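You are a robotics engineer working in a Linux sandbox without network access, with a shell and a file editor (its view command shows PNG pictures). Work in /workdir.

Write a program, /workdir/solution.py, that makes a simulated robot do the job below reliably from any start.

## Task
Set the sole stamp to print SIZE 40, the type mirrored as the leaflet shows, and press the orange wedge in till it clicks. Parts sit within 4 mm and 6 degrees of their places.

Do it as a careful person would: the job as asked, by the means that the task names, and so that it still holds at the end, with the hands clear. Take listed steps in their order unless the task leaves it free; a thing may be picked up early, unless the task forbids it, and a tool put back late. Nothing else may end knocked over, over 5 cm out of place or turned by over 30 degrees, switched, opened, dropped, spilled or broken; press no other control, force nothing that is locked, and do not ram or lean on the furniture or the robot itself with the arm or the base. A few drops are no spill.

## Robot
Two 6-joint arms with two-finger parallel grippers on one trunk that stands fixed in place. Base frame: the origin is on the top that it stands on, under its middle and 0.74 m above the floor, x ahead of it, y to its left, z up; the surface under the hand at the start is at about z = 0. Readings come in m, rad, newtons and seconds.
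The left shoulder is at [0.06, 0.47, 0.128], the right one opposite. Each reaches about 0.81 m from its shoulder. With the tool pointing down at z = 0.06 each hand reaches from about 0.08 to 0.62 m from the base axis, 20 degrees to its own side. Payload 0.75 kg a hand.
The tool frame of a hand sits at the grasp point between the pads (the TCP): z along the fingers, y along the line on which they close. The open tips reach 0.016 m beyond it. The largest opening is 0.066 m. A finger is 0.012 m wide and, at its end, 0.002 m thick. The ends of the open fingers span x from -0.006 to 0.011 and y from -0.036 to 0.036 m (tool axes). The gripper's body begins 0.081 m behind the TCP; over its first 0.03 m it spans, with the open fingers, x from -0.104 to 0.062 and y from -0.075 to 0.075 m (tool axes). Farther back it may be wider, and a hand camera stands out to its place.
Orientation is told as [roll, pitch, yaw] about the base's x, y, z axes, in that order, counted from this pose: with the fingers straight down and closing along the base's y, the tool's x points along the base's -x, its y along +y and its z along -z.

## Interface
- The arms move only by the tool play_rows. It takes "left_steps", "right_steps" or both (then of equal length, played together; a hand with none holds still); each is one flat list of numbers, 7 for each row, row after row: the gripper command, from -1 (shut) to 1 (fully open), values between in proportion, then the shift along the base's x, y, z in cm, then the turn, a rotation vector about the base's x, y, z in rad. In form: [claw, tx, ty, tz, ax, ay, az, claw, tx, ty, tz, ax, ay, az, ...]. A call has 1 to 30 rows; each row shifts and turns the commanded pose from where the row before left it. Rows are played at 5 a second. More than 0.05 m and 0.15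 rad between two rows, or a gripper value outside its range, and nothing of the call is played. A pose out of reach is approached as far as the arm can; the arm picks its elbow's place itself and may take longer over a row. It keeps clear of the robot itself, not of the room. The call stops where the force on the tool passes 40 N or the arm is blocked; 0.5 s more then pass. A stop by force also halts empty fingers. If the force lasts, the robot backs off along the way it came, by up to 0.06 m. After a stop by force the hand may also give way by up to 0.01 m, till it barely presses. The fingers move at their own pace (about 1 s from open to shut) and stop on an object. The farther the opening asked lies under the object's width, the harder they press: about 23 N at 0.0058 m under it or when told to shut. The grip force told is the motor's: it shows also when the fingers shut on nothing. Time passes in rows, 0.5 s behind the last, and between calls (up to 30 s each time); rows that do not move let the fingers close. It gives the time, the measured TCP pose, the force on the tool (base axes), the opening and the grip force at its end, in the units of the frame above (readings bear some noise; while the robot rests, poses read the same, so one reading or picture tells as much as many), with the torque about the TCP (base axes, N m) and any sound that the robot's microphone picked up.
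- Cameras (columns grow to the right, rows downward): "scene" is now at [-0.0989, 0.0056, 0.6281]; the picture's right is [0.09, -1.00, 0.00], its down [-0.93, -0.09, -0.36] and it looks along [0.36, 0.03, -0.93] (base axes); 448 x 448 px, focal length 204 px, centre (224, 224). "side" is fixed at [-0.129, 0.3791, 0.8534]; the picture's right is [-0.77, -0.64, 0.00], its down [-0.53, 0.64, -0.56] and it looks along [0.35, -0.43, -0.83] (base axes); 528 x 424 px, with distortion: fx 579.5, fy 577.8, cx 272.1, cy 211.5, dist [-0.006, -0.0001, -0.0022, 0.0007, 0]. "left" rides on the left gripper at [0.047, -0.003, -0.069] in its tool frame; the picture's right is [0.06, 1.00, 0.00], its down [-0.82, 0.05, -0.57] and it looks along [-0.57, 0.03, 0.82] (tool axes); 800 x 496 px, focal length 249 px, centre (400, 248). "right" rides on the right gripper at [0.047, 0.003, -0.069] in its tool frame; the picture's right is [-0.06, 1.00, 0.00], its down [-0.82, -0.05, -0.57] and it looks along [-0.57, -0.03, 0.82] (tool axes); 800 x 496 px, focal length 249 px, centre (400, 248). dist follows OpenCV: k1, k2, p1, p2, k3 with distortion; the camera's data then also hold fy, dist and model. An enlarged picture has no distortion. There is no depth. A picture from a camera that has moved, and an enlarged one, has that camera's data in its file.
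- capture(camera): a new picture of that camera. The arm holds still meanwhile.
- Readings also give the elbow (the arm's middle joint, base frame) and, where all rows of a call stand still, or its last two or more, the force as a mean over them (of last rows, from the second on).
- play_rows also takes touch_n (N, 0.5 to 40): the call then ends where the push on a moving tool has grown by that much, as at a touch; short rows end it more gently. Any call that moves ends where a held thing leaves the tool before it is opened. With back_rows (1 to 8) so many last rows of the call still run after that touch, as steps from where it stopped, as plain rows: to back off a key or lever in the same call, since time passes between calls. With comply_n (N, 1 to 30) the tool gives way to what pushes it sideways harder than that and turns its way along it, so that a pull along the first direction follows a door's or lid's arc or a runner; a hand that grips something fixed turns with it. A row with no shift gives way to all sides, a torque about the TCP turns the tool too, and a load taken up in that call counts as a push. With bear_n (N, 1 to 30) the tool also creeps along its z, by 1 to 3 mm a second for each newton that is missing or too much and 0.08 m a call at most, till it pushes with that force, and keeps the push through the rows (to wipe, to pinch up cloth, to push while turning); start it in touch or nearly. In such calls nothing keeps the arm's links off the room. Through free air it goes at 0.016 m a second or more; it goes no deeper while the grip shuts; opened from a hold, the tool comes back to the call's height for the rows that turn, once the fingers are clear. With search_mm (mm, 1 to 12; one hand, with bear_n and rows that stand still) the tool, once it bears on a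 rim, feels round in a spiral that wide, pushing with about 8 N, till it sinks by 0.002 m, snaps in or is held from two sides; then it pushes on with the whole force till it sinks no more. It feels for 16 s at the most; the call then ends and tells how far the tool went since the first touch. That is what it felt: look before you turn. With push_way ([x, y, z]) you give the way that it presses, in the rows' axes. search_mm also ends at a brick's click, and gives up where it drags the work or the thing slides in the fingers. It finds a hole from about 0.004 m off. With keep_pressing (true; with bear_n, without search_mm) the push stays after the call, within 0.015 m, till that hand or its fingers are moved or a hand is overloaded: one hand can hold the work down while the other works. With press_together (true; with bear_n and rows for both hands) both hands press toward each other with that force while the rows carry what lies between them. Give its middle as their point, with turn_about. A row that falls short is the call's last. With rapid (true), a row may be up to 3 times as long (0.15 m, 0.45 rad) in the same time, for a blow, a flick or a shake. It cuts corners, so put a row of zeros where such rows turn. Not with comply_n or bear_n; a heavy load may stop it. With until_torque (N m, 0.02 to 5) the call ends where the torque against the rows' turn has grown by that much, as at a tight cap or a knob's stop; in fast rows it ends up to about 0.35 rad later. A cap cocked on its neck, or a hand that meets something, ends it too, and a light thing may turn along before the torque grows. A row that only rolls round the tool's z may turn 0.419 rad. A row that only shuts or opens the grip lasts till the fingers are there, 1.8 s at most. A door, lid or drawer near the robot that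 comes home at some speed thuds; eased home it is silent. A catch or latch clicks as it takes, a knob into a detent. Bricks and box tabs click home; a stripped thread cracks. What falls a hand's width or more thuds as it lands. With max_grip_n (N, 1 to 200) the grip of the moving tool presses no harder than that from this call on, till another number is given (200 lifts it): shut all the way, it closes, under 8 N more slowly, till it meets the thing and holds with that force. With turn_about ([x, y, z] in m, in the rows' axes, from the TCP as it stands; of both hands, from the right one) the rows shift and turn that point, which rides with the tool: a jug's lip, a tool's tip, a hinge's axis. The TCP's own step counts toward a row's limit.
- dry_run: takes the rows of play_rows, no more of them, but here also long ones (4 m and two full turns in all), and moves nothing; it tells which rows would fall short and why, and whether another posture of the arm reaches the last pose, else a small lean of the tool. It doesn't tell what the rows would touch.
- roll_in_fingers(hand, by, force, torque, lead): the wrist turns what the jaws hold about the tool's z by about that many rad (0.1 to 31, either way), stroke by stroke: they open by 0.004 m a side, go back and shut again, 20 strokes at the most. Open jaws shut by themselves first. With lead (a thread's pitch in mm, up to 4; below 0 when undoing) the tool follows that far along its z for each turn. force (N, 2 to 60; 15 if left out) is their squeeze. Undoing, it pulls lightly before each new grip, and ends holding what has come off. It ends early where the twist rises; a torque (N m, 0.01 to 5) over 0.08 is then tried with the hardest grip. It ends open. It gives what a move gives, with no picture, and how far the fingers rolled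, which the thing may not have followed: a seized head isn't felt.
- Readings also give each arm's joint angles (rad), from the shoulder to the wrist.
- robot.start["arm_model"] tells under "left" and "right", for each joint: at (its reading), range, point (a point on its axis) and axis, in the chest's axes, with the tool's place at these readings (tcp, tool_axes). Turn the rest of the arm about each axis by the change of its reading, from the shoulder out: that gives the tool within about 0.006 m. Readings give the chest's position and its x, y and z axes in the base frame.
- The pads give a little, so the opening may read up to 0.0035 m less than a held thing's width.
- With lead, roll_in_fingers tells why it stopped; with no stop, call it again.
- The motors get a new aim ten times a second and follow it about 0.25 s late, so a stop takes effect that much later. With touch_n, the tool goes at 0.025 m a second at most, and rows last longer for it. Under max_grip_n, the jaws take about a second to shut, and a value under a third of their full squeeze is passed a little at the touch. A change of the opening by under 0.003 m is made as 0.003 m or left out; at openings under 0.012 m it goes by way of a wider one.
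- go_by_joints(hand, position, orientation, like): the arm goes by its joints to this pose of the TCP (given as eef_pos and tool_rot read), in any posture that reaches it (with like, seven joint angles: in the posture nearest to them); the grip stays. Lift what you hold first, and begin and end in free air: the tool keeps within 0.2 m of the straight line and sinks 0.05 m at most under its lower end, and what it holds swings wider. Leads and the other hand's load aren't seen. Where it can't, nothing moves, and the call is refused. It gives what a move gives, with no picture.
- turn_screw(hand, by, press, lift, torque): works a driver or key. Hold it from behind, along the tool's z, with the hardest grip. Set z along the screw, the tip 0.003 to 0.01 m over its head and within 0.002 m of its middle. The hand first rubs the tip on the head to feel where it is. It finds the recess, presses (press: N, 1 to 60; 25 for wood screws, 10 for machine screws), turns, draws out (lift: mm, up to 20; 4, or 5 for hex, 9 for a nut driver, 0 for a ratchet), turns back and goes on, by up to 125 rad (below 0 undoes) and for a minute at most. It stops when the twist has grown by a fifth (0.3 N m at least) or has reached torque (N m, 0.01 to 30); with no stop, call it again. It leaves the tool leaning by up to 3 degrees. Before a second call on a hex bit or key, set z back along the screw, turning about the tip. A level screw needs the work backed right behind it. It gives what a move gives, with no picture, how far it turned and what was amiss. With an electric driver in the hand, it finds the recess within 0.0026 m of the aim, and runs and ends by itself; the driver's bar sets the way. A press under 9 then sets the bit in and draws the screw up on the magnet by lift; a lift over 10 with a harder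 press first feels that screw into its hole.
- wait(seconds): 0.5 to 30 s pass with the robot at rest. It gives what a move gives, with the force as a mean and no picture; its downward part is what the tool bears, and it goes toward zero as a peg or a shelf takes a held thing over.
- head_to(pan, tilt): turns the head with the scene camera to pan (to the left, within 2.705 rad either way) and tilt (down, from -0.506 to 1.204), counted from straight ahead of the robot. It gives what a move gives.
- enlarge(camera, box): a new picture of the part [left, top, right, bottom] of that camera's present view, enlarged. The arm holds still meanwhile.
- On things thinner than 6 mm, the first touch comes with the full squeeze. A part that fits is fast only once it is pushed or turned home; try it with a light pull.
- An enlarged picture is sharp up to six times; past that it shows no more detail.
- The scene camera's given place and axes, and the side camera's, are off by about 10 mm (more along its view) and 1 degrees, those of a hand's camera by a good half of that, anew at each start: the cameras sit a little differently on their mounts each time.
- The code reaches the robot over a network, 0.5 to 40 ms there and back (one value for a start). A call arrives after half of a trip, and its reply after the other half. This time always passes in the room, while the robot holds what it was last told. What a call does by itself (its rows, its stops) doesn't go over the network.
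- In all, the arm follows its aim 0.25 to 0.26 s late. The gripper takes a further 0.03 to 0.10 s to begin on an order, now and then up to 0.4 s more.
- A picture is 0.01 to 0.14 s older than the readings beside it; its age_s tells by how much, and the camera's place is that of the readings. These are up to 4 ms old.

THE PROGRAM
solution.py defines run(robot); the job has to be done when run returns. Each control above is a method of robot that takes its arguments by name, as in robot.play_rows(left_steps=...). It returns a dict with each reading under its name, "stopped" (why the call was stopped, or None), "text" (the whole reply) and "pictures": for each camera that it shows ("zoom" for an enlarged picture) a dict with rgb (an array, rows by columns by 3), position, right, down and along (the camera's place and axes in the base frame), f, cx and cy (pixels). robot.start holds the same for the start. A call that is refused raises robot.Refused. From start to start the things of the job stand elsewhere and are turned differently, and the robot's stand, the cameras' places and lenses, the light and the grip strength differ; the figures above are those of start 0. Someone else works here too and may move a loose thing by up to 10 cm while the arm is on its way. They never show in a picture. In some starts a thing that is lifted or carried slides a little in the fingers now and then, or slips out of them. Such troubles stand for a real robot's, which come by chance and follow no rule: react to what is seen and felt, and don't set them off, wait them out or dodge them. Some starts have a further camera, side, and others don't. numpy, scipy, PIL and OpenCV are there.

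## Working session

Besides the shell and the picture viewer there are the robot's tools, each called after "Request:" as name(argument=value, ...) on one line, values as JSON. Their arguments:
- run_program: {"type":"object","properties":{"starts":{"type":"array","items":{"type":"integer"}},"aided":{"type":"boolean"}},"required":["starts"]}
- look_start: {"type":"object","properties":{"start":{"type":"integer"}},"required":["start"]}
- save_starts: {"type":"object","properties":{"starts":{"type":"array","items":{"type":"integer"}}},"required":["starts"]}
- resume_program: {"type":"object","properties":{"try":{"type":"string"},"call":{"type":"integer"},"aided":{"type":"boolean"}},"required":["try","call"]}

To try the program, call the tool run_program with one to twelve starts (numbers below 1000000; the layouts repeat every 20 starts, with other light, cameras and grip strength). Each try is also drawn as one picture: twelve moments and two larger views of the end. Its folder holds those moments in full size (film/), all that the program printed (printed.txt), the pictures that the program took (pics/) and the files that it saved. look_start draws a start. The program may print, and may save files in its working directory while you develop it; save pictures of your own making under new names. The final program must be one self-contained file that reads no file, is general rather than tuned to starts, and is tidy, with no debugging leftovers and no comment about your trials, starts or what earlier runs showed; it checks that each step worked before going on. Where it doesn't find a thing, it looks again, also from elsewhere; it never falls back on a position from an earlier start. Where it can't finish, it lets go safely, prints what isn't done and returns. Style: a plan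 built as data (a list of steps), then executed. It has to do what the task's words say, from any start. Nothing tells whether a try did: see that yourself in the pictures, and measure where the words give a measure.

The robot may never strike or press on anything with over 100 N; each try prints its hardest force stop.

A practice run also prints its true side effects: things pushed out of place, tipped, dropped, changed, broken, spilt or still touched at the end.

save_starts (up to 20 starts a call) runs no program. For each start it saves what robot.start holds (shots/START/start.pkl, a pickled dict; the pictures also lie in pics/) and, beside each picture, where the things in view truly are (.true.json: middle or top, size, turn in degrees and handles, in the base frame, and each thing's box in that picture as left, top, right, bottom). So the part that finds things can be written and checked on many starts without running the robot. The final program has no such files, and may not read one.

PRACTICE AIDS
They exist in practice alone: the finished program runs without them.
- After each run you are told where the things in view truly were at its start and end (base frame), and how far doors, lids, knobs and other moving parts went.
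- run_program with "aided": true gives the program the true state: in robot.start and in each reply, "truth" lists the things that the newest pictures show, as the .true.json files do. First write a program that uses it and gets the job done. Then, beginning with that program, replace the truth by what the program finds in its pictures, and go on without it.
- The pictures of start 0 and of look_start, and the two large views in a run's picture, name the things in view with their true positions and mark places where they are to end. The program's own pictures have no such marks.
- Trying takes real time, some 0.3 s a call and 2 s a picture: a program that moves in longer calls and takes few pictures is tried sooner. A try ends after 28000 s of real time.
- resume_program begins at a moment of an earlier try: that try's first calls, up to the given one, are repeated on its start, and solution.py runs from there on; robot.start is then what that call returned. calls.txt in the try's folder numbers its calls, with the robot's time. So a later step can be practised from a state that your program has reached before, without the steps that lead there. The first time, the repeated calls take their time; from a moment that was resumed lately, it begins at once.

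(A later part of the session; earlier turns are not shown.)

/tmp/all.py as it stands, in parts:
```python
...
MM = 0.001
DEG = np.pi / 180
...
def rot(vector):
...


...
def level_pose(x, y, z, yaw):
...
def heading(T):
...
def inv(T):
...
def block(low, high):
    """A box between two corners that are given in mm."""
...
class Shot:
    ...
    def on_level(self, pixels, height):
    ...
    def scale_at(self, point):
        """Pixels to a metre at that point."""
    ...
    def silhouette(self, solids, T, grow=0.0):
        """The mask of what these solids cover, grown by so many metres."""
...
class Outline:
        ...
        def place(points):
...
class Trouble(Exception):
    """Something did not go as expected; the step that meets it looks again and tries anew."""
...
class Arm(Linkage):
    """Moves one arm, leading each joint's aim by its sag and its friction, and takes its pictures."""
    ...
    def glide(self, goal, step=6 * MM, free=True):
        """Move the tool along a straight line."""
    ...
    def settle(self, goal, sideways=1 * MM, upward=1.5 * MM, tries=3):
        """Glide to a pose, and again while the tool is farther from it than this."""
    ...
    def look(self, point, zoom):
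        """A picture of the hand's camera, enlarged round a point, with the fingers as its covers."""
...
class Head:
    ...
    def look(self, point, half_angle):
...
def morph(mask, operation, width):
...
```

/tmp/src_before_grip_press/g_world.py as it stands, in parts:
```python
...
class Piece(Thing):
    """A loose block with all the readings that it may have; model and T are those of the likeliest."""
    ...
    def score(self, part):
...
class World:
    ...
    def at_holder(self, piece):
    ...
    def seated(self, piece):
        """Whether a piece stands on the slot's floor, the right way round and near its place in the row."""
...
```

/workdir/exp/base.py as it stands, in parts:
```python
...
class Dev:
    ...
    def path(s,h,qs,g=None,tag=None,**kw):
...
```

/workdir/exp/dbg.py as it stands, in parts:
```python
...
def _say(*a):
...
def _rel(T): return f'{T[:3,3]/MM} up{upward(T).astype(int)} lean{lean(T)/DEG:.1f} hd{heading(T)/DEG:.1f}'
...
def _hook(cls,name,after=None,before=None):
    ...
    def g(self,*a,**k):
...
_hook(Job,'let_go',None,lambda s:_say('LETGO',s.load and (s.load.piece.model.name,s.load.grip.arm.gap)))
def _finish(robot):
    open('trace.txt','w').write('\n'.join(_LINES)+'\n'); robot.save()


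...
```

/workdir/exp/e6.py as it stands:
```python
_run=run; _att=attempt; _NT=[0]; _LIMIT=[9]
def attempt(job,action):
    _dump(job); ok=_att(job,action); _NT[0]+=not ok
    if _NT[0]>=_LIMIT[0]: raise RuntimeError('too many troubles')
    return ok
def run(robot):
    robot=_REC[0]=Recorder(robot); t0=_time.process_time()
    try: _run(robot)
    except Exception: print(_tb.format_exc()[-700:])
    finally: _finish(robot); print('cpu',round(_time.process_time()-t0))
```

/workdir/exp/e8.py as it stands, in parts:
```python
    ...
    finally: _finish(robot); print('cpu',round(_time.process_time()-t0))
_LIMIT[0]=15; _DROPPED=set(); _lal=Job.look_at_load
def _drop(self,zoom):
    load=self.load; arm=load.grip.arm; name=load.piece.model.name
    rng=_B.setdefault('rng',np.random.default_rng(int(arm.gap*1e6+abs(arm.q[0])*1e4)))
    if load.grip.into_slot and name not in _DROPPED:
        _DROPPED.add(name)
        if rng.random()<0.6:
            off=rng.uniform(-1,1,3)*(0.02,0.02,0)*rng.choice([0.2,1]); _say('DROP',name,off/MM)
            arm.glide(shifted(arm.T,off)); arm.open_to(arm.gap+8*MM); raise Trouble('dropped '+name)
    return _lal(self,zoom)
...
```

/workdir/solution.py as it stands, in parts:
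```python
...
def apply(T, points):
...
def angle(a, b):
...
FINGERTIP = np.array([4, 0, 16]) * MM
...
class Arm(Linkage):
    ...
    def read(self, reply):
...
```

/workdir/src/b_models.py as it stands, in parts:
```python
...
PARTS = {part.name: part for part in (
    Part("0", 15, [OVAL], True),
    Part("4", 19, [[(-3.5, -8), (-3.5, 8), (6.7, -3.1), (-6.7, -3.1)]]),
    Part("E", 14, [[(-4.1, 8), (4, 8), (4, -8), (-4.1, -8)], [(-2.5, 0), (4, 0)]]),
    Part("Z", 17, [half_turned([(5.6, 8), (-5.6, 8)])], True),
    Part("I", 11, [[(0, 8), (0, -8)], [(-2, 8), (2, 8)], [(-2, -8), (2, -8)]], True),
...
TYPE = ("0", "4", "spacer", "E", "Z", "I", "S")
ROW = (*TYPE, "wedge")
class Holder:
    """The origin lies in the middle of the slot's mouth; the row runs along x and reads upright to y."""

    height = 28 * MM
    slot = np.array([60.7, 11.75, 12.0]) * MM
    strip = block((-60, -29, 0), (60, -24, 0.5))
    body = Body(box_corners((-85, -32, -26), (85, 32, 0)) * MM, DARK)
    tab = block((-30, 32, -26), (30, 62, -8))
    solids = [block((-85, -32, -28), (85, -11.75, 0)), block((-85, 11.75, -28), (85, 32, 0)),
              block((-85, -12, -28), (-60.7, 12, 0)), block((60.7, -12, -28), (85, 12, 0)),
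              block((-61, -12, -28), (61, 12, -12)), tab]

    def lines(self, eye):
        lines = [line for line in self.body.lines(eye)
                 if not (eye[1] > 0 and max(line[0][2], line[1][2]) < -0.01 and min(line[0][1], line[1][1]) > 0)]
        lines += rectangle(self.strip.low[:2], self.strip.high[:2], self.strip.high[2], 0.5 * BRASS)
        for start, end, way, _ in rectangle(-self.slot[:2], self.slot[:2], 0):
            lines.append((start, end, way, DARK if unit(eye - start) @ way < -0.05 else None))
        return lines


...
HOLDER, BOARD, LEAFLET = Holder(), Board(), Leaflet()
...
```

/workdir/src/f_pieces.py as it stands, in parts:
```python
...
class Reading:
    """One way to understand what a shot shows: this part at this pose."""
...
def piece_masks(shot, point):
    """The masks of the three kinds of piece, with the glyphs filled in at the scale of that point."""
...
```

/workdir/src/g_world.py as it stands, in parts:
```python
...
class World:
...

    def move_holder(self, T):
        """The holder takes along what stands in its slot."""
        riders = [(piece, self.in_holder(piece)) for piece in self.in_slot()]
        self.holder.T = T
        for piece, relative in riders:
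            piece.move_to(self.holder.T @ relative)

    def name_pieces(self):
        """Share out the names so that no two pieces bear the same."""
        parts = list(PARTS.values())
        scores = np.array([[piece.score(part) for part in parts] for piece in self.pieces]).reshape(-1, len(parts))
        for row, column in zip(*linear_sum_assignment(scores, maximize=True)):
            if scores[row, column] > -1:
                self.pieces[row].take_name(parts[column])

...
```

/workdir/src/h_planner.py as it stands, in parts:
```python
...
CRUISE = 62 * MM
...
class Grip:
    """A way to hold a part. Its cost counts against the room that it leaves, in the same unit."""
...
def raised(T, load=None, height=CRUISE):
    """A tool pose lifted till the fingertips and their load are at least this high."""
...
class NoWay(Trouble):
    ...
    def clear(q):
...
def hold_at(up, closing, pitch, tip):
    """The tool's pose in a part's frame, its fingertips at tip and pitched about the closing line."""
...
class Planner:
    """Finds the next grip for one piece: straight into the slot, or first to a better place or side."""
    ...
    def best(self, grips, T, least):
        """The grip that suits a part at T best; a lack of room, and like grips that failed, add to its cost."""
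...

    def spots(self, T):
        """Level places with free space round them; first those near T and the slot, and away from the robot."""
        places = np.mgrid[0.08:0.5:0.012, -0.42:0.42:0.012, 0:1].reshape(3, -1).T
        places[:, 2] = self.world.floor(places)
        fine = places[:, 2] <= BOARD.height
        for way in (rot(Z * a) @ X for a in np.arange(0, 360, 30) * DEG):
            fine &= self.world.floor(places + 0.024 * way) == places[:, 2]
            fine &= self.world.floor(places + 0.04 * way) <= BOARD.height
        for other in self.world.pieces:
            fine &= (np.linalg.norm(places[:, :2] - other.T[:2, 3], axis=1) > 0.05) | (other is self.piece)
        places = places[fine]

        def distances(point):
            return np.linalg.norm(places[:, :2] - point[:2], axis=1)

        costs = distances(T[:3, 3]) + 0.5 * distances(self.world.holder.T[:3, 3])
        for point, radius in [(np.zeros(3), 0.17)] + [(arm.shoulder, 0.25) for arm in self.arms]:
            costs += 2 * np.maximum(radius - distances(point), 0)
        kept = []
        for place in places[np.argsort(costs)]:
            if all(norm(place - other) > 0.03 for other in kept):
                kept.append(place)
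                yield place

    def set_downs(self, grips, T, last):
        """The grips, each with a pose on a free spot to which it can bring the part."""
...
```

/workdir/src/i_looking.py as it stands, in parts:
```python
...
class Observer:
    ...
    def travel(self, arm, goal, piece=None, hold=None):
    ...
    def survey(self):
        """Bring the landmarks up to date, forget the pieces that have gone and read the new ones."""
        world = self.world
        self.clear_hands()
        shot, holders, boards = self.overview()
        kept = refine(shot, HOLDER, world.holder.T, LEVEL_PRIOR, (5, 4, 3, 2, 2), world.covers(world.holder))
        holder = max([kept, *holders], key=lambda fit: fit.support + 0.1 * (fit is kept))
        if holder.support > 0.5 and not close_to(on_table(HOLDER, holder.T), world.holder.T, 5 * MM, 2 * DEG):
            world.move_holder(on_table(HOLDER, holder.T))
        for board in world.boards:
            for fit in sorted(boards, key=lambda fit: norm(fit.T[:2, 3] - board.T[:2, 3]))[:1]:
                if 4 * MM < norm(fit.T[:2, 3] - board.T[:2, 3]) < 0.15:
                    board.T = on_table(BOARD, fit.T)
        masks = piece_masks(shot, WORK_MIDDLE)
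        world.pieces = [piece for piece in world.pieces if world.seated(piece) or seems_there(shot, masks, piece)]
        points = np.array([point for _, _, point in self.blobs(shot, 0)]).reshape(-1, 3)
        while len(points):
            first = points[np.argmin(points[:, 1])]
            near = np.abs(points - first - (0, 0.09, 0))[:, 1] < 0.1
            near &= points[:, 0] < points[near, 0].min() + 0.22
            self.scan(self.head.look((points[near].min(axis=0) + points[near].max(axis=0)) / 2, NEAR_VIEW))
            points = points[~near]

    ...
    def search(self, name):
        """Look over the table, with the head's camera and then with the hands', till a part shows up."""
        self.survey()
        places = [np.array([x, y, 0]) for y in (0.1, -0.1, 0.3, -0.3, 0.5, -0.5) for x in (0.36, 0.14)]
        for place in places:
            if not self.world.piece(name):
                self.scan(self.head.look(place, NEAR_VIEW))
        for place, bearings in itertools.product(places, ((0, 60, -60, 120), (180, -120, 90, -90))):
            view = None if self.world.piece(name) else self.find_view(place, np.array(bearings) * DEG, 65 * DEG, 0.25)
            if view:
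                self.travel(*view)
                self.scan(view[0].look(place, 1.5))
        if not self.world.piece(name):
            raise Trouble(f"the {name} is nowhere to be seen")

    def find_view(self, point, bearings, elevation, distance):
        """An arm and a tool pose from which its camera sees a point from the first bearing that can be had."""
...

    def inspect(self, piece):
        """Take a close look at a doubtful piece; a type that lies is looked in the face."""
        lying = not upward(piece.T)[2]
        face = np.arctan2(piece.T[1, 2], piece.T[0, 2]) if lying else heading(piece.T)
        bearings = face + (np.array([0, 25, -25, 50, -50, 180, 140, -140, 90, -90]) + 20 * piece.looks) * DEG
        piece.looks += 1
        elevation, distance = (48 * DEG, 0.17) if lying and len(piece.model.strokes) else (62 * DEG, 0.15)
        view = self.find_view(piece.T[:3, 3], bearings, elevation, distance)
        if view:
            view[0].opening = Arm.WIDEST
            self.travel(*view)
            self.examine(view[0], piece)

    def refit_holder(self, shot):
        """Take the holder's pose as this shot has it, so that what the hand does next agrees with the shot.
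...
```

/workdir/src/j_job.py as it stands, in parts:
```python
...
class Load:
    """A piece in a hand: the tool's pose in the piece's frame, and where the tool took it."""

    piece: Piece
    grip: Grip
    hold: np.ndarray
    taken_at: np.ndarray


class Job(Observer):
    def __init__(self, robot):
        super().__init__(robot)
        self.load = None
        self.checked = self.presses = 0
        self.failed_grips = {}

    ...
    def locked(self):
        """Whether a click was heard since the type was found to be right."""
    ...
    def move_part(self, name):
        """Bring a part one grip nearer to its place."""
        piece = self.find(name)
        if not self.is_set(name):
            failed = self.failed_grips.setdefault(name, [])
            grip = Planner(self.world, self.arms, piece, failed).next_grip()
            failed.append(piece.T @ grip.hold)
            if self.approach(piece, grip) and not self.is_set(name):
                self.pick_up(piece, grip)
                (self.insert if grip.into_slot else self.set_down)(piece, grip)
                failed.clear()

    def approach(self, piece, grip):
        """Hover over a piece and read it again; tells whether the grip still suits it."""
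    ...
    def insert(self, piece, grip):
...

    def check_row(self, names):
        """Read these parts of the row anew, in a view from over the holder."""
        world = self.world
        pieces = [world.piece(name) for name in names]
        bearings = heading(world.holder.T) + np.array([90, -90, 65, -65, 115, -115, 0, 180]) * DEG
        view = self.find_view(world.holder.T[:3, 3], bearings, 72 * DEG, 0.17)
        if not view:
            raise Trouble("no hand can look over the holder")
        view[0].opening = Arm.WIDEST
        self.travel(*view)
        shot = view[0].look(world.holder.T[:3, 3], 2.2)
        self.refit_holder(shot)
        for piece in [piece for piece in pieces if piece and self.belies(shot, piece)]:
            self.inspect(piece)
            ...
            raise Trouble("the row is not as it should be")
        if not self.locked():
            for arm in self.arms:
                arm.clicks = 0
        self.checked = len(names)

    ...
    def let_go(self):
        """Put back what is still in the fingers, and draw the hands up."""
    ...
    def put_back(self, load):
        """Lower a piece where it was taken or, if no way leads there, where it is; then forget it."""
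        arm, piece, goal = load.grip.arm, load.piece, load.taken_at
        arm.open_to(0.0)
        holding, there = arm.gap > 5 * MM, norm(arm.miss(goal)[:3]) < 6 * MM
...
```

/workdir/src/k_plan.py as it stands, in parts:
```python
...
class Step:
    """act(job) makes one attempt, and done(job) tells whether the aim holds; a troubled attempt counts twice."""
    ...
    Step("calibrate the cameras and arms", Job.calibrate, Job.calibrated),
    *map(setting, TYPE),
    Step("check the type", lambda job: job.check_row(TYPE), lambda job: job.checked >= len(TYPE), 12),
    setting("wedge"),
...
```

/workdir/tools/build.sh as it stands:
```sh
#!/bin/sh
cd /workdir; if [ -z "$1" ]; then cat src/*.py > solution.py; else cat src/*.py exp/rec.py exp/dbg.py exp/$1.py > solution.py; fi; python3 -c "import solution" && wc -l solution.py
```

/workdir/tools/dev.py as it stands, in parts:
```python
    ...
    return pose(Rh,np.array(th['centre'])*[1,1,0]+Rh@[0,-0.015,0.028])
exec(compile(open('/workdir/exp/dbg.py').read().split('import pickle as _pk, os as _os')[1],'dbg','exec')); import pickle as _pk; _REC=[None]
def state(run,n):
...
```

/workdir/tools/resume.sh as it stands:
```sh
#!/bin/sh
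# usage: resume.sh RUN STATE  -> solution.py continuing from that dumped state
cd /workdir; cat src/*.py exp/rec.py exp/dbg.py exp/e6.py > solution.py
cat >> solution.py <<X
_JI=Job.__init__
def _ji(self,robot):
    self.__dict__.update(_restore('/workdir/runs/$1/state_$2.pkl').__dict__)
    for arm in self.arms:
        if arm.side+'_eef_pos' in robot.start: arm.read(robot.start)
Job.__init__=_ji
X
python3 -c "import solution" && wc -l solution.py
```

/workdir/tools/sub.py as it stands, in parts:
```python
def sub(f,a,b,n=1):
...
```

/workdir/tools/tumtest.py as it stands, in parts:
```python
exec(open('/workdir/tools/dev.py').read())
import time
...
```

View /tmp/a.png

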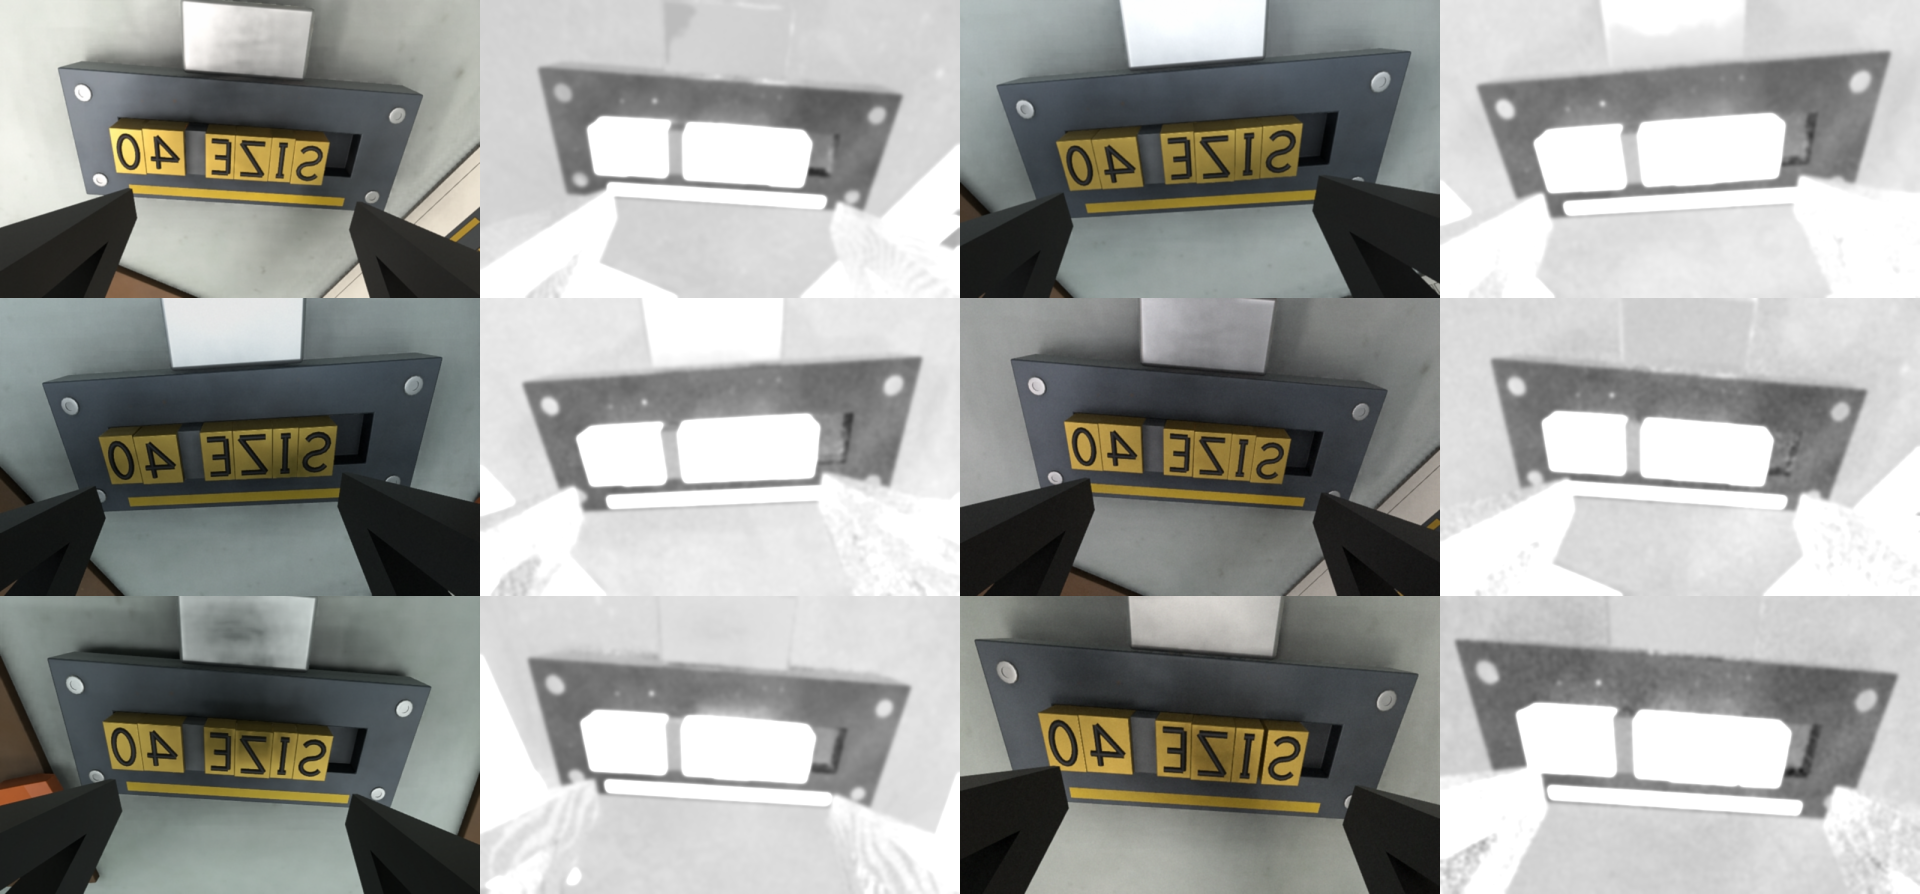

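```bash
cd /workdir && cat > /tmp/ed.py <<'E'
import sys; sys.path.insert(0,'/workdir/tools')
from sub import sub
sub('src/b_models.py','''    strip = block((-60, -29, 0), (60, -24, 0.5))
''','''    strip = block((-60, -29, 0), (60, -24, 0.5))
    plain_top = block((-66, -30, -1), (66, 30, 0))
''')
sub('src/g_world.py','''        """Share out the names so that no two pieces bear the same."""
        parts = list(PARTS.values())
        scores = np.array([[piece.score(part) for part in parts] for piece in self.pieces]).reshape(-1, len(parts))
        for row, column in zip(*linear_sum_assignment(scores, maximize=True)):
''','''        """Share out the names so that no two pieces bear the same; one good reading outweighs two poor ones."""
        parts = list(PARTS.values())
        scores = np.array([[piece.score(part) for part in parts] for piece in self.pieces]).reshape(-1, len(parts))
        for row, column in zip(*linear_sum_assignment(np.exp(5 * scores), maximize=True)):
''')
sub('src/h_planner.py','''    def spots(self, T):
''','''    def blind_grip(self, outline):
        """A grip from above, just over the holder's rim or down in its slot, on whatever has this outline."""
        T, holder, grips = self.piece.T, self.world.holder.T, []
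        for arm, yaw, pitch, aside, height in itertools.product(
                self.arms, np.arange(0, 360, 15), (0, 15, -15, 30, -30), (0, 4 * MM, -4 * MM), (-9 * MM, 3 * MM)):
            closing = rot(Z * yaw * DEG) @ level_pose(0, 0, 0, heading(holder))[:3, 1]
            across = (outline - T[:3, 3]) @ closing
            tip = (np.r_[T[:2, 3], holder[2, 3] + height] + closing * (across.min() + across.max()) / 2
                   + aside * np.cross(Z, closing))
            hold, width = inv(T) @ hold_at(Z, closing, pitch * DEG, tip), np.ptp(across)
            cost = 0.3 * width + 0.15 * height + 0.3 * abs(aside) + abs(pitch) / 15 * MM
            grips.append(Grip(arm, hold, 0.7 * width, width + 8 * MM, cost, Z))
        grip = self.best(grips, T, -1.2 * MM)
        grip = grip and next(self.set_downs([grip], T, False), None)
        if not grip:
            raise Trouble("no way to grip what lies on the holder")
        return grip

    def spots(self, T):
''')
sub('src/i_looking.py','''        self.survey()
        places = [''','''        self.survey()
        for piece in sorted(self.world.pieces, key=lambda piece: piece.score(piece.model))[:2]:
            if not self.world.piece(name) and piece.score(piece.model) < 0.7:
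                self.inspect(piece)
        places = [''')
sub('src/i_looking.py','''    def inspect(self, piece):
''','''    def look_at_holder(self, point, elevation, distance, zoom):
        """A shot from over a point on the holder, to which the holder is then refitted."""
        bearings = heading(self.world.holder.T) + np.array([90, -90, 65, -65, 115, -115, 0, 180]) * DEG
        view = self.find_view(point, bearings, elevation, distance)
        if not view:
            raise Trouble("no hand can look over the holder")
        view[0].opening = Arm.WIDEST
        self.travel(*view)
        shot = view[0].look(point, zoom)
        self.refit_holder(shot)
        return shot

    def fallen(self, point):
        """The outline of what lies on the holder besides the known pieces, as seen from straight over a point.

        The grey spacer shows there only by being less blue than the holder.
        """
        world, shot = self.world, self.look_at_holder(point, 88 * DEG, 0.15, 1.6)
        scale, free = shot.scale_at(point), np.ones(shot.size[::-1], bool)
        for solid, T, _ in shot.covers + [(piece.model, piece.T, 0) for piece in world.pieces]:
            free &= ~shot.silhouette([solid], T, 1 * MM)
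        top, near = (free & shot.silhouette([HOLDER.plain_top], world.holder.T, grow) for grow in (0, 20 * MM))
        masks = piece_masks(shot, point)
        blue = cv2.GaussianBlur(shot.log[..., 2] - shot.log[..., 0], (0, 0), 0.7 * MM * scale)
        grey = top & (blue < np.median(blue[top]) - 0.05) & (world.piece("spacer") is None)
        for mask in (near & (masks["brass"] | masks["orange"]), grey):
            blobs = morph(mask, cv2.MORPH_OPEN, 7 * MM * scale).astype(np.uint8)
            contours = cv2.findContours(blobs, cv2.RETR_EXTERNAL, cv2.CHAIN_APPROX_NONE)[0]
            if contours:
                return shot.on_level(max(contours, key=cv2.contourArea)[:, 0], world.holder.T[2, 3] + 8 * MM)
        return None

    def inspect(self, piece):
''')
sub('src/j_job.py','''        self.checked = self.presses = 0
''','''        self.checked = self.presses = self.troubles = 0
''')
sub('src/j_job.py','''                failed.clear()
''','''                failed.clear()
                self.troubles = 0
''')
sub('src/j_job.py','''    """A piece in a hand: the tool's pose in the piece's frame, and where the tool took it."""

    piece: Piece
    grip: Grip
    hold: np.ndarray
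    taken_at: np.ndarray
''','''    """A piece in a hand: the tool's pose in the piece's frame, and one at which it can safely be let go."""

    piece: Piece
    grip: Grip
    hold: np.ndarray
    safe_place: np.ndarray
''')
sub('src/j_job.py','''        """Lower a piece where it was taken or, if no way leads there, where it is; then forget it."""
        arm, piece, goal = load.grip.arm, load.piece, load.taken_at
''','''        """Lower a piece at its safe place or, if no way leads there, where it is; then forget it."""
        arm, piece, goal = load.grip.arm, load.piece, load.safe_place
''')
sub('src/j_job.py','''        world = self.world
        pieces = [world.piece(name) for name in names]
        bearings = heading(world.holder.T) + np.array([90, -90, 65, -65, 115, -115, 0, 180]) * DEG
        view = self.find_view(world.holder.T[:3, 3], bearings, 72 * DEG, 0.17)
        if not view:
            raise Trouble("no hand can look over the holder")
        view[0].opening = Arm.WIDEST
        self.travel(*view)
        shot = view[0].look(world.holder.T[:3, 3], 2.2)
        self.refit_holder(shot)
''','''        pieces = [self.world.piece(name) for name in names]
        shot = self.look_at_holder(self.world.holder.T[:3, 3], 72 * DEG, 0.17, 2.2)
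''')
sub('src/j_job.py','''    def check_row(self, names):
''','''    def holder_suspect(self):
        """Whether troubles keep coming while a part is missing, or lies on the holder and not in its place."""
        return self.troubles >= 2 and not self.locked() and any(
            piece is None or self.world.astray(piece) for piece in map(self.world.piece, ROW))

    def clear_holder(self):
        """Take what has fallen onto the holder as it comes, and let it down on the table."""
        world, self.troubles = self.world, 0
        world.pieces = [piece for piece in world.pieces if not world.astray(piece)]
        outline = self.fallen(world.holder.T[:3, 3])
        outline = None if outline is None else self.fallen(outline.mean(axis=0))
        if outline is not None:
            part = PARTS[next(name for name in ROW if not world.seated(world.piece(name)))]
            height = world.holder.T[2, 3] - HOLDER.slot[2] + part.size[2] / 2
            piece = Piece([Reading(part, level_pose(*outline.mean(axis=0)[:2], height, heading(world.holder.T)), 0)])
            failed = self.failed_grips.setdefault(part.name, [])
            grip = Planner(world, self.arms, piece, failed).blind_grip(outline)
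            arm, goal = grip.arm, piece.T @ grip.hold
            failed.append(goal)
            arm.opening = grip.opening
            self.travel(arm, raised(goal))
            arm.settle(raised(goal, height=CRUISE - 6 * MM), 1.2 * MM, 3 * MM)
            arm.glide(goal, 4 * MM, free=False)
            world.pieces.append(piece)
            self.load = Load(piece, grip, grip.hold, grip.target @ grip.hold)
            self.let_go()
        self.survey()

    def check_row(self, names):
''')
sub('src/j_job.py','''        if not self.locked():
            self.checked = 0
        self.let_go()
''','''        self.troubles += 1
        if not self.locked():
            self.checked = 0
        self.let_go()
''')
sub('src/g_world.py','''    def move_holder(self, T):
''','''    def astray(self, piece):
        return self.at_holder(piece) and not self.seated(piece)

    def move_holder(self, T):
''')
sub('src/k_plan.py','''    *map(setting, TYPE),
''','''    Step("take a fallen part off the holder", Job.clear_holder, lambda job: not job.holder_suspect(), 16),
    *map(setting, TYPE),
''')
E
python3 /tmp/ed.py && tools/build.sh && awk 'length>118{print FILENAME": "FNR}' src/*.py
```

```text
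2327 solution.py
```

```bash
cd /workdir && sed -i 's/^def _ji(self,robot):/def _ji(self,robot):\n    self.troubles=${3:-0}/' tools/resume.sh && python3 - <<'E'
p='/workdir/exp/dbg.py'; s=open(p).read()
s=s.replace("def _finish(robot):","""_hook(Job,'clear_holder',None,lambda s:_say('CLEAR HOLDER'))
_hook(Observer,'fallen',lambda s,r,p:_say('  fallen',None if r is None else (apply(inv(s.world.holder.T),r).min(axis=0)/MM,apply(inv(s.world.holder.T),r).max(axis=0)/MM)))
_hook(Planner,'blind_grip',lambda s,g,o:_say('BLIND',g.arm.side,'tip',apply(inv(s.world.holder.T)@s.piece.T@g.hold,FINGERTIP)/MM,'closing',(inv(s.world.holder.T)@s.piece.T@g.hold)[:3,1],f'pitch {angle((s.piece.T@g.hold)[:3,2],-Z)/DEG:.0f} open {g.opening/MM:.0f} cost {g.cost/MM:.1f}',_rel(g.target)))
def _finish(robot):""",1)
open(p,'w').write(s)
E
ls runs/026_start10/state_* | head -12; tools/resume.sh 026_start10 083 1; tail -8 solution.py; sed -n 54,70p runs/026_start10/trace.txt | cut -c1-150
```

```text
runs/026_start10/state_000.pkl
runs/026_start10/state_039.pkl
runs/026_start10/state_057.pkl
runs/026_start10/state_061.pkl
runs/026_start10/state_063.pkl
runs/026_start10/state_072.pkl
runs/026_start10/state_076.pkl
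runs/026_start10/state_078.pkl
runs/026_start10/state_081.pkl
runs/026_start10/state_083.pkl
runs/026_start10/state_086.pkl
runs/026_start10/state_089.pkl
2451 solution.py
    finally: _finish(robot); print('cpu',round(_time.process_time()-t0))
_JI=Job.__init__
def _ji(self,robot):
    self.troubles=1
    self.__dict__.update(_restore('/workdir/runs/026_start10/state_083.pkl').__dict__)
    for arm in self.arms:
        if arm.side+'_eef_pos' in robot.start: arm.read(robot.start)
Job.__init__=_ji
[70] DROP 4 [-17.2   3.6  -0. ]
[72]   gap 29.2 asked 29 force 0.1
[72] TROUBLE dropped 4
[72] LETGO ('4', 0.0292)
[73]   gap 0.0 asked 0 force 25.0
[76]   survey 4 [250.5  22.5  29.1] up[0 1 0] lean17.9 hd6.5 3:x+1=0.36 3:x-1=0.36 3:y+1=0.34 False ERR[ 4.5 -0.5 -6.9] tilt 92/36
[76] inspect 4
[78]   holder moved [ 0.2  0.8  0.7 -8.9 -0.4 -4.1]
[78] TROUBLE the 4 is not where it was
[78] LETGO None
[81]   survey 4 [251.5  22.4  28.7] up[-1  0  0] lean17.3 hd13.1 3:x-1=0.37 3:x+1=0.37 3:x+1=0.37 False ERR[ 5.5 -0.6 -7.3] tilt 89/36
[81] inspect 4
[83]   holder moved [ 0.1 -1.  -1.   6.9  0.4  6. ]
[83] TROUBLE the 4 is not where it was
[83] LETGO None
[86]   survey 4 [250.2  22.5  28.6] up[-1  0  0] lean22.3 hd12.8 4:x-1=0.41 4:x+1=0.41 L:x+1=0.41 False ERR[ 4.2 -0.5 -7.4] tilt 93/36
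[86] inspect 4
```

```bash
cd /workdir && tools/resume.sh 026_start10 076 1
```

```text
2451 solution.py
```

Request:
resume_program(try="026_start10", call=76, aided=true)

```text
start 10: the program ran to its end; ended at 1125 s after 354 calls; force stops 0; side effects: none; picture: runs/027_start10/film.png
truly, at the start (base frame, m): type holder middle [0.264, 0.0, 0.014], turned -83.0 degrees; letter z type middle [0.225, -0.337, 0.009], turned 43.0 degrees; letter s type middle [0.228, -0.262, 0.021], turned -108.0 degrees; letter e type middle [0.118, -0.197, 0.007], turned -7.0 degrees; letter i type middle [0.187, -0.098, 0.006], turned -83.0 degrees; figure four type middle [0.254, 0.346, 0.013], turned -133.0 degrees; figure nought type middle [0.306, 0.298, 0.021], turned 88.0 degrees; type spacer middle [0.263, 0.298, 0.02], turned 68.0 degrees; lock wedge middle [0.165, 0.135, 0.016], turned -38.0 degrees; figure seven type middle [0.277, 0.22, 0.021], turned -90.0 degrees; stamp leaflet middle [0.469, -0.017, 0.133], turned -88.0 degrees; letter r type middle [0.277, -0.22, 0.021], turned -90.0 degrees; figure board middle [0.235, 0.22, 0.004], turned -90.0 degrees; letter l type middle [0.205, -0.22, 0.021], turned -90.0 degrees; letter board middle [0.235, -0.22, 0.004], turned -90.0 degrees; figure three type middle [0.205, 0.274, 0.021], turned -90.0 degrees
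truly, at the end (base frame, m): type holder middle [0.264, 0.0, 0.014], turned -83.0 degrees; letter z type middle [0.25, -0.008, 0.029], turned -83.0 degrees; letter s type middle [0.253, -0.035, 0.029], turned 97.0 degrees; letter e type middle [0.248, 0.008, 0.029], turned -83.0 degrees; letter i type middle [0.251, -0.022, 0.029], turned 97.0 degrees; figure four type middle [0.244, 0.034, 0.029], turned -83.0 degrees; figure nought type middle [0.242, 0.051, 0.029], turned -83.0 degrees; type spacer middle [0.246, 0.019, 0.028], turned -83.0 degrees; lock wedge middle [0.255, -0.054, 0.033], turned 97.0 degrees; figure three type middle [0.205, 0.274, 0.021], turned -90.0 degrees; letter l type middle [0.205, -0.22, 0.021], turned -90.0 degrees; letter r type middle [0.277, -0.22, 0.021], turned -90.0 degrees; figure seven type middle [0.277, 0.22, 0.021], turned -90.0 degrees; figure board middle [0.235, 0.22, 0.004], turned -90.0 degrees; letter board middle [0.235, -0.22, 0.004], turned -90.0 degrees; folded blue t-shirt middle [0.205, 0.788, 0.037], turned -89.0 degrees
Trouble: the 4 is not where it was
Trouble: the right arm stopped: stopped in row 7 (right hand): the held thing left the tool; the commanded pose is now the measured one
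Trouble: the right arm stopped: stopped in row 9 (right hand): the held thing left the tool; the commanded pose is now the measured one
Trouble: the left arm stopped: stopped in row 12 (left hand): the held thing left the tool; the commanded pose is now the measured one
Done: the type is set and the wedge has clicked in.
cpu 117
```

```bash
cd /workdir && head -40 runs/027_start10/trace.txt | cut -c1-220; grep -n "TROUBLE\|CLEAR\|BLIND\|fallen" runs/027_start10/trace.txt | cut -c1-200
```

```text
[76] inspect 4
[78]   holder moved [  0.1   1.1   0.5 -10.5   1.   -2.2]
[78] TROUBLE the 4 is not where it was
[78] LETGO None
[81]   survey 4 [251.4  22.6  29.2] up[1 0 0] lean21.3 hd-167.0 3:y-1=0.41 3:y+1=0.41 4:x+1=0.38 False ERR[ 5.4 -0.4 -6.8] tilt 92/36
[84]   holder moved [ 0.4 -0.   0.1 -1.2  4.8 -1.2]
[84]   fallen (array([-37.6, -16.9,   8. ]), array([-10.5,  17.8,   8.1]))
[89]   holder moved [ 0.5 -0.9 -0.1  5.8 -1.9  3.9]
[89]   fallen (array([-38.8, -16.8,   7.9]), array([-10.5,  17.9,   8. ]))
[89] BLIND left tip [-24.2   0.7   2.9] closing [-0.3  1.   0. ] pitch 0 open 41 cost 12.5 [176.  12.  13.] up[0 0 1] lean0.0 hd-83.1
[91]   settled [ 0.7  0.5  0.8  1.7 -1.7 -2.7]
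[92]   contact glide miss [ 0.6  0.1  2.5  3.1  0.2 -2.5] F [ 0.4 -1.3  2.7]
[92] LETGO ('4', 0.0407)
[93]   gap 21.1 asked 0 force 32.8
[95]   contact glide miss [ 1.2 -1.4  1.9  3.8  3.6  4.2] F [ 0.2 -2.6  1.8]
[96]   gap 41.1 asked 41 force 0.0
[101]   survey 4 [161.8  41.7   9.5] up[1 0 0] lean0.0 hd-23.7 R:x+1=0.85 R:x-1=0.85 4:x+1=0.85 False ERR[ 3.8 -0.3 -0.5] tilt 90/90
[101] inspect 4
[103] examined 4 [163.3  42.2   9.5] up[1 0 0] lean0.0 hd178.5 4:x+1=0.73 4:x-1=0.22 R:x+1=0.10 moved [ 1.5  0.5 -0.  -0.  -0.   7.4] ERR[ 5.3  0.2 -0.5] tilt 90/90 
[103] PLAN 4 left down [164.  48.  13.] up[0 0 1] lean0.0 hd11.7 pitch 52 tip [0. 0. 1.] open 36 cost 0.7
[105] examined 4 [166.6  40.5   9.5] up[1 0 0] lean0.0 hd171.5 4:x+1=0.83 4:x-1=0.01 R:x-1=-0.02 moved [ 3.3 -1.7 -0.  -0.   0.   9.3] ERR[ 8.6 -1.5 -0.5] tilt 90/90 
[106]   settled [-0.1 -0.7  0.2 -6.3  6.4  2.9]
[107]   contact glide miss [-1.2  0.6 -0.9  2.7 -5.2  1.6] F [ 1.  -0.8  3.4]
[107]   settled [-1.2  0.6 -0.9  2.7 -5.2  1.6]
[108]   gap 21.1 asked 0 force 33.4
[112]   load [ -1.6  -0.1   0.6 -21.4 -10.7  -4.9] gap 21.1 ERR[ 3.7 -1.5 -0.6] tilt 1/1 score 0.56
[113]   settled [-0.1 -0.4  0.1  2.3 -1.7 -1.9]
[114]   contact glide miss [ 0.1 -1.4  1.5 -4.2  3.1  3.1] F [ 1.3 -2.5  5.3]
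[115]   gap 36.3 asked 36 force 0.1
[116] PLAN 4 left slot pitch 0 tip [0. 0. 3.] open 36 cost 0.0
[118] examined 4 [164.7  47.9  13. ] up[0 0 1] lean0.0 hd12.5 4:z+1=0.90 4:z-1=0.03 4:z-1=0.03 moved [ 0.6  1.3 -0.   0.   0.  15.3] ERR[ 4.7 -0.1 -0. ] tilt 0/0 
[120]   settled [-0.  -0.9 -0.4 -1.6 -0.6  1.3]
[121]   contact glide miss [-0.1 -1.2  1.2 -4.8 -0.1  2.8] F [ 0.  -2.3  2.1]
[121]   settled [-0.1 -1.2  1.2 -4.8 -0.1  2.8]
[122]   gap 21.1 asked 0 force 33.1
[125]   load [ -0.7  -0.    0.8 -16.7   8.5  -4.5] gap 21.1 ERR[ 4.6 -1.3 -0.6] tilt 1/1 score 0.78
[125]   holder moved [-0.5  0.  -0.4  3.  -0.5 -1.2]
[126]   settled [ 0.7 -0.6 -0.3 -1.9 -4.4  0.2]
[127]   load [ 0.1  0.  -0.4  1.1 -3.6 -1.7] gap 21.1 ERR[ 5.1 -0.8 -0.2] tilt 0/1 score 0.75
[127]   holder moved [-0.3 -0.1  0.2 -0.7 -4.7  0.8]
3:[78] TROUBLE the 4 is not where it was
7:[84]   fallen (array([-37.6, -16.9,   8. ]), array([-10.5,  17.8,   8.1]))
9:[89]   fallen (array([-38.8, -16.8,   7.9]), array([-10.5,  17.9,   8. ]))
10:[89] BLIND left tip [-24.2   0.7   2.9] closing [-0.3  1.   0. ] pitch 0 open 41 cost 12.5 [176.  12.  13.] up[0 0 1] lean0.0 hd-83.1
87:[178] TROUBLE the right arm stopped: stopped in row 7 (right hand): the held thing left the tool; the commanded pose is now the measured one
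187:[282] TROUBLE the right arm stopped: stopped in row 9 (right hand): the held thing left the tool; the commanded pose is now the measured one
200:[298] TROUBLE the left arm stopped: stopped in row 12 (left hand): the held thing left the tool; the commanded pose is now the measured one
```

```bash
cd /workdir && sed -i 's/_LIMIT\[0\]=15/_LIMIT[0]=26/; s/rng.random()<0.6/rng.random()<0.8/; s/rng.choice(\[0.2,1\])/rng.choice([0.2,0.6,1])/' exp/e8.py && tools/build.sh e8
```

```text
2455 solution.py
```

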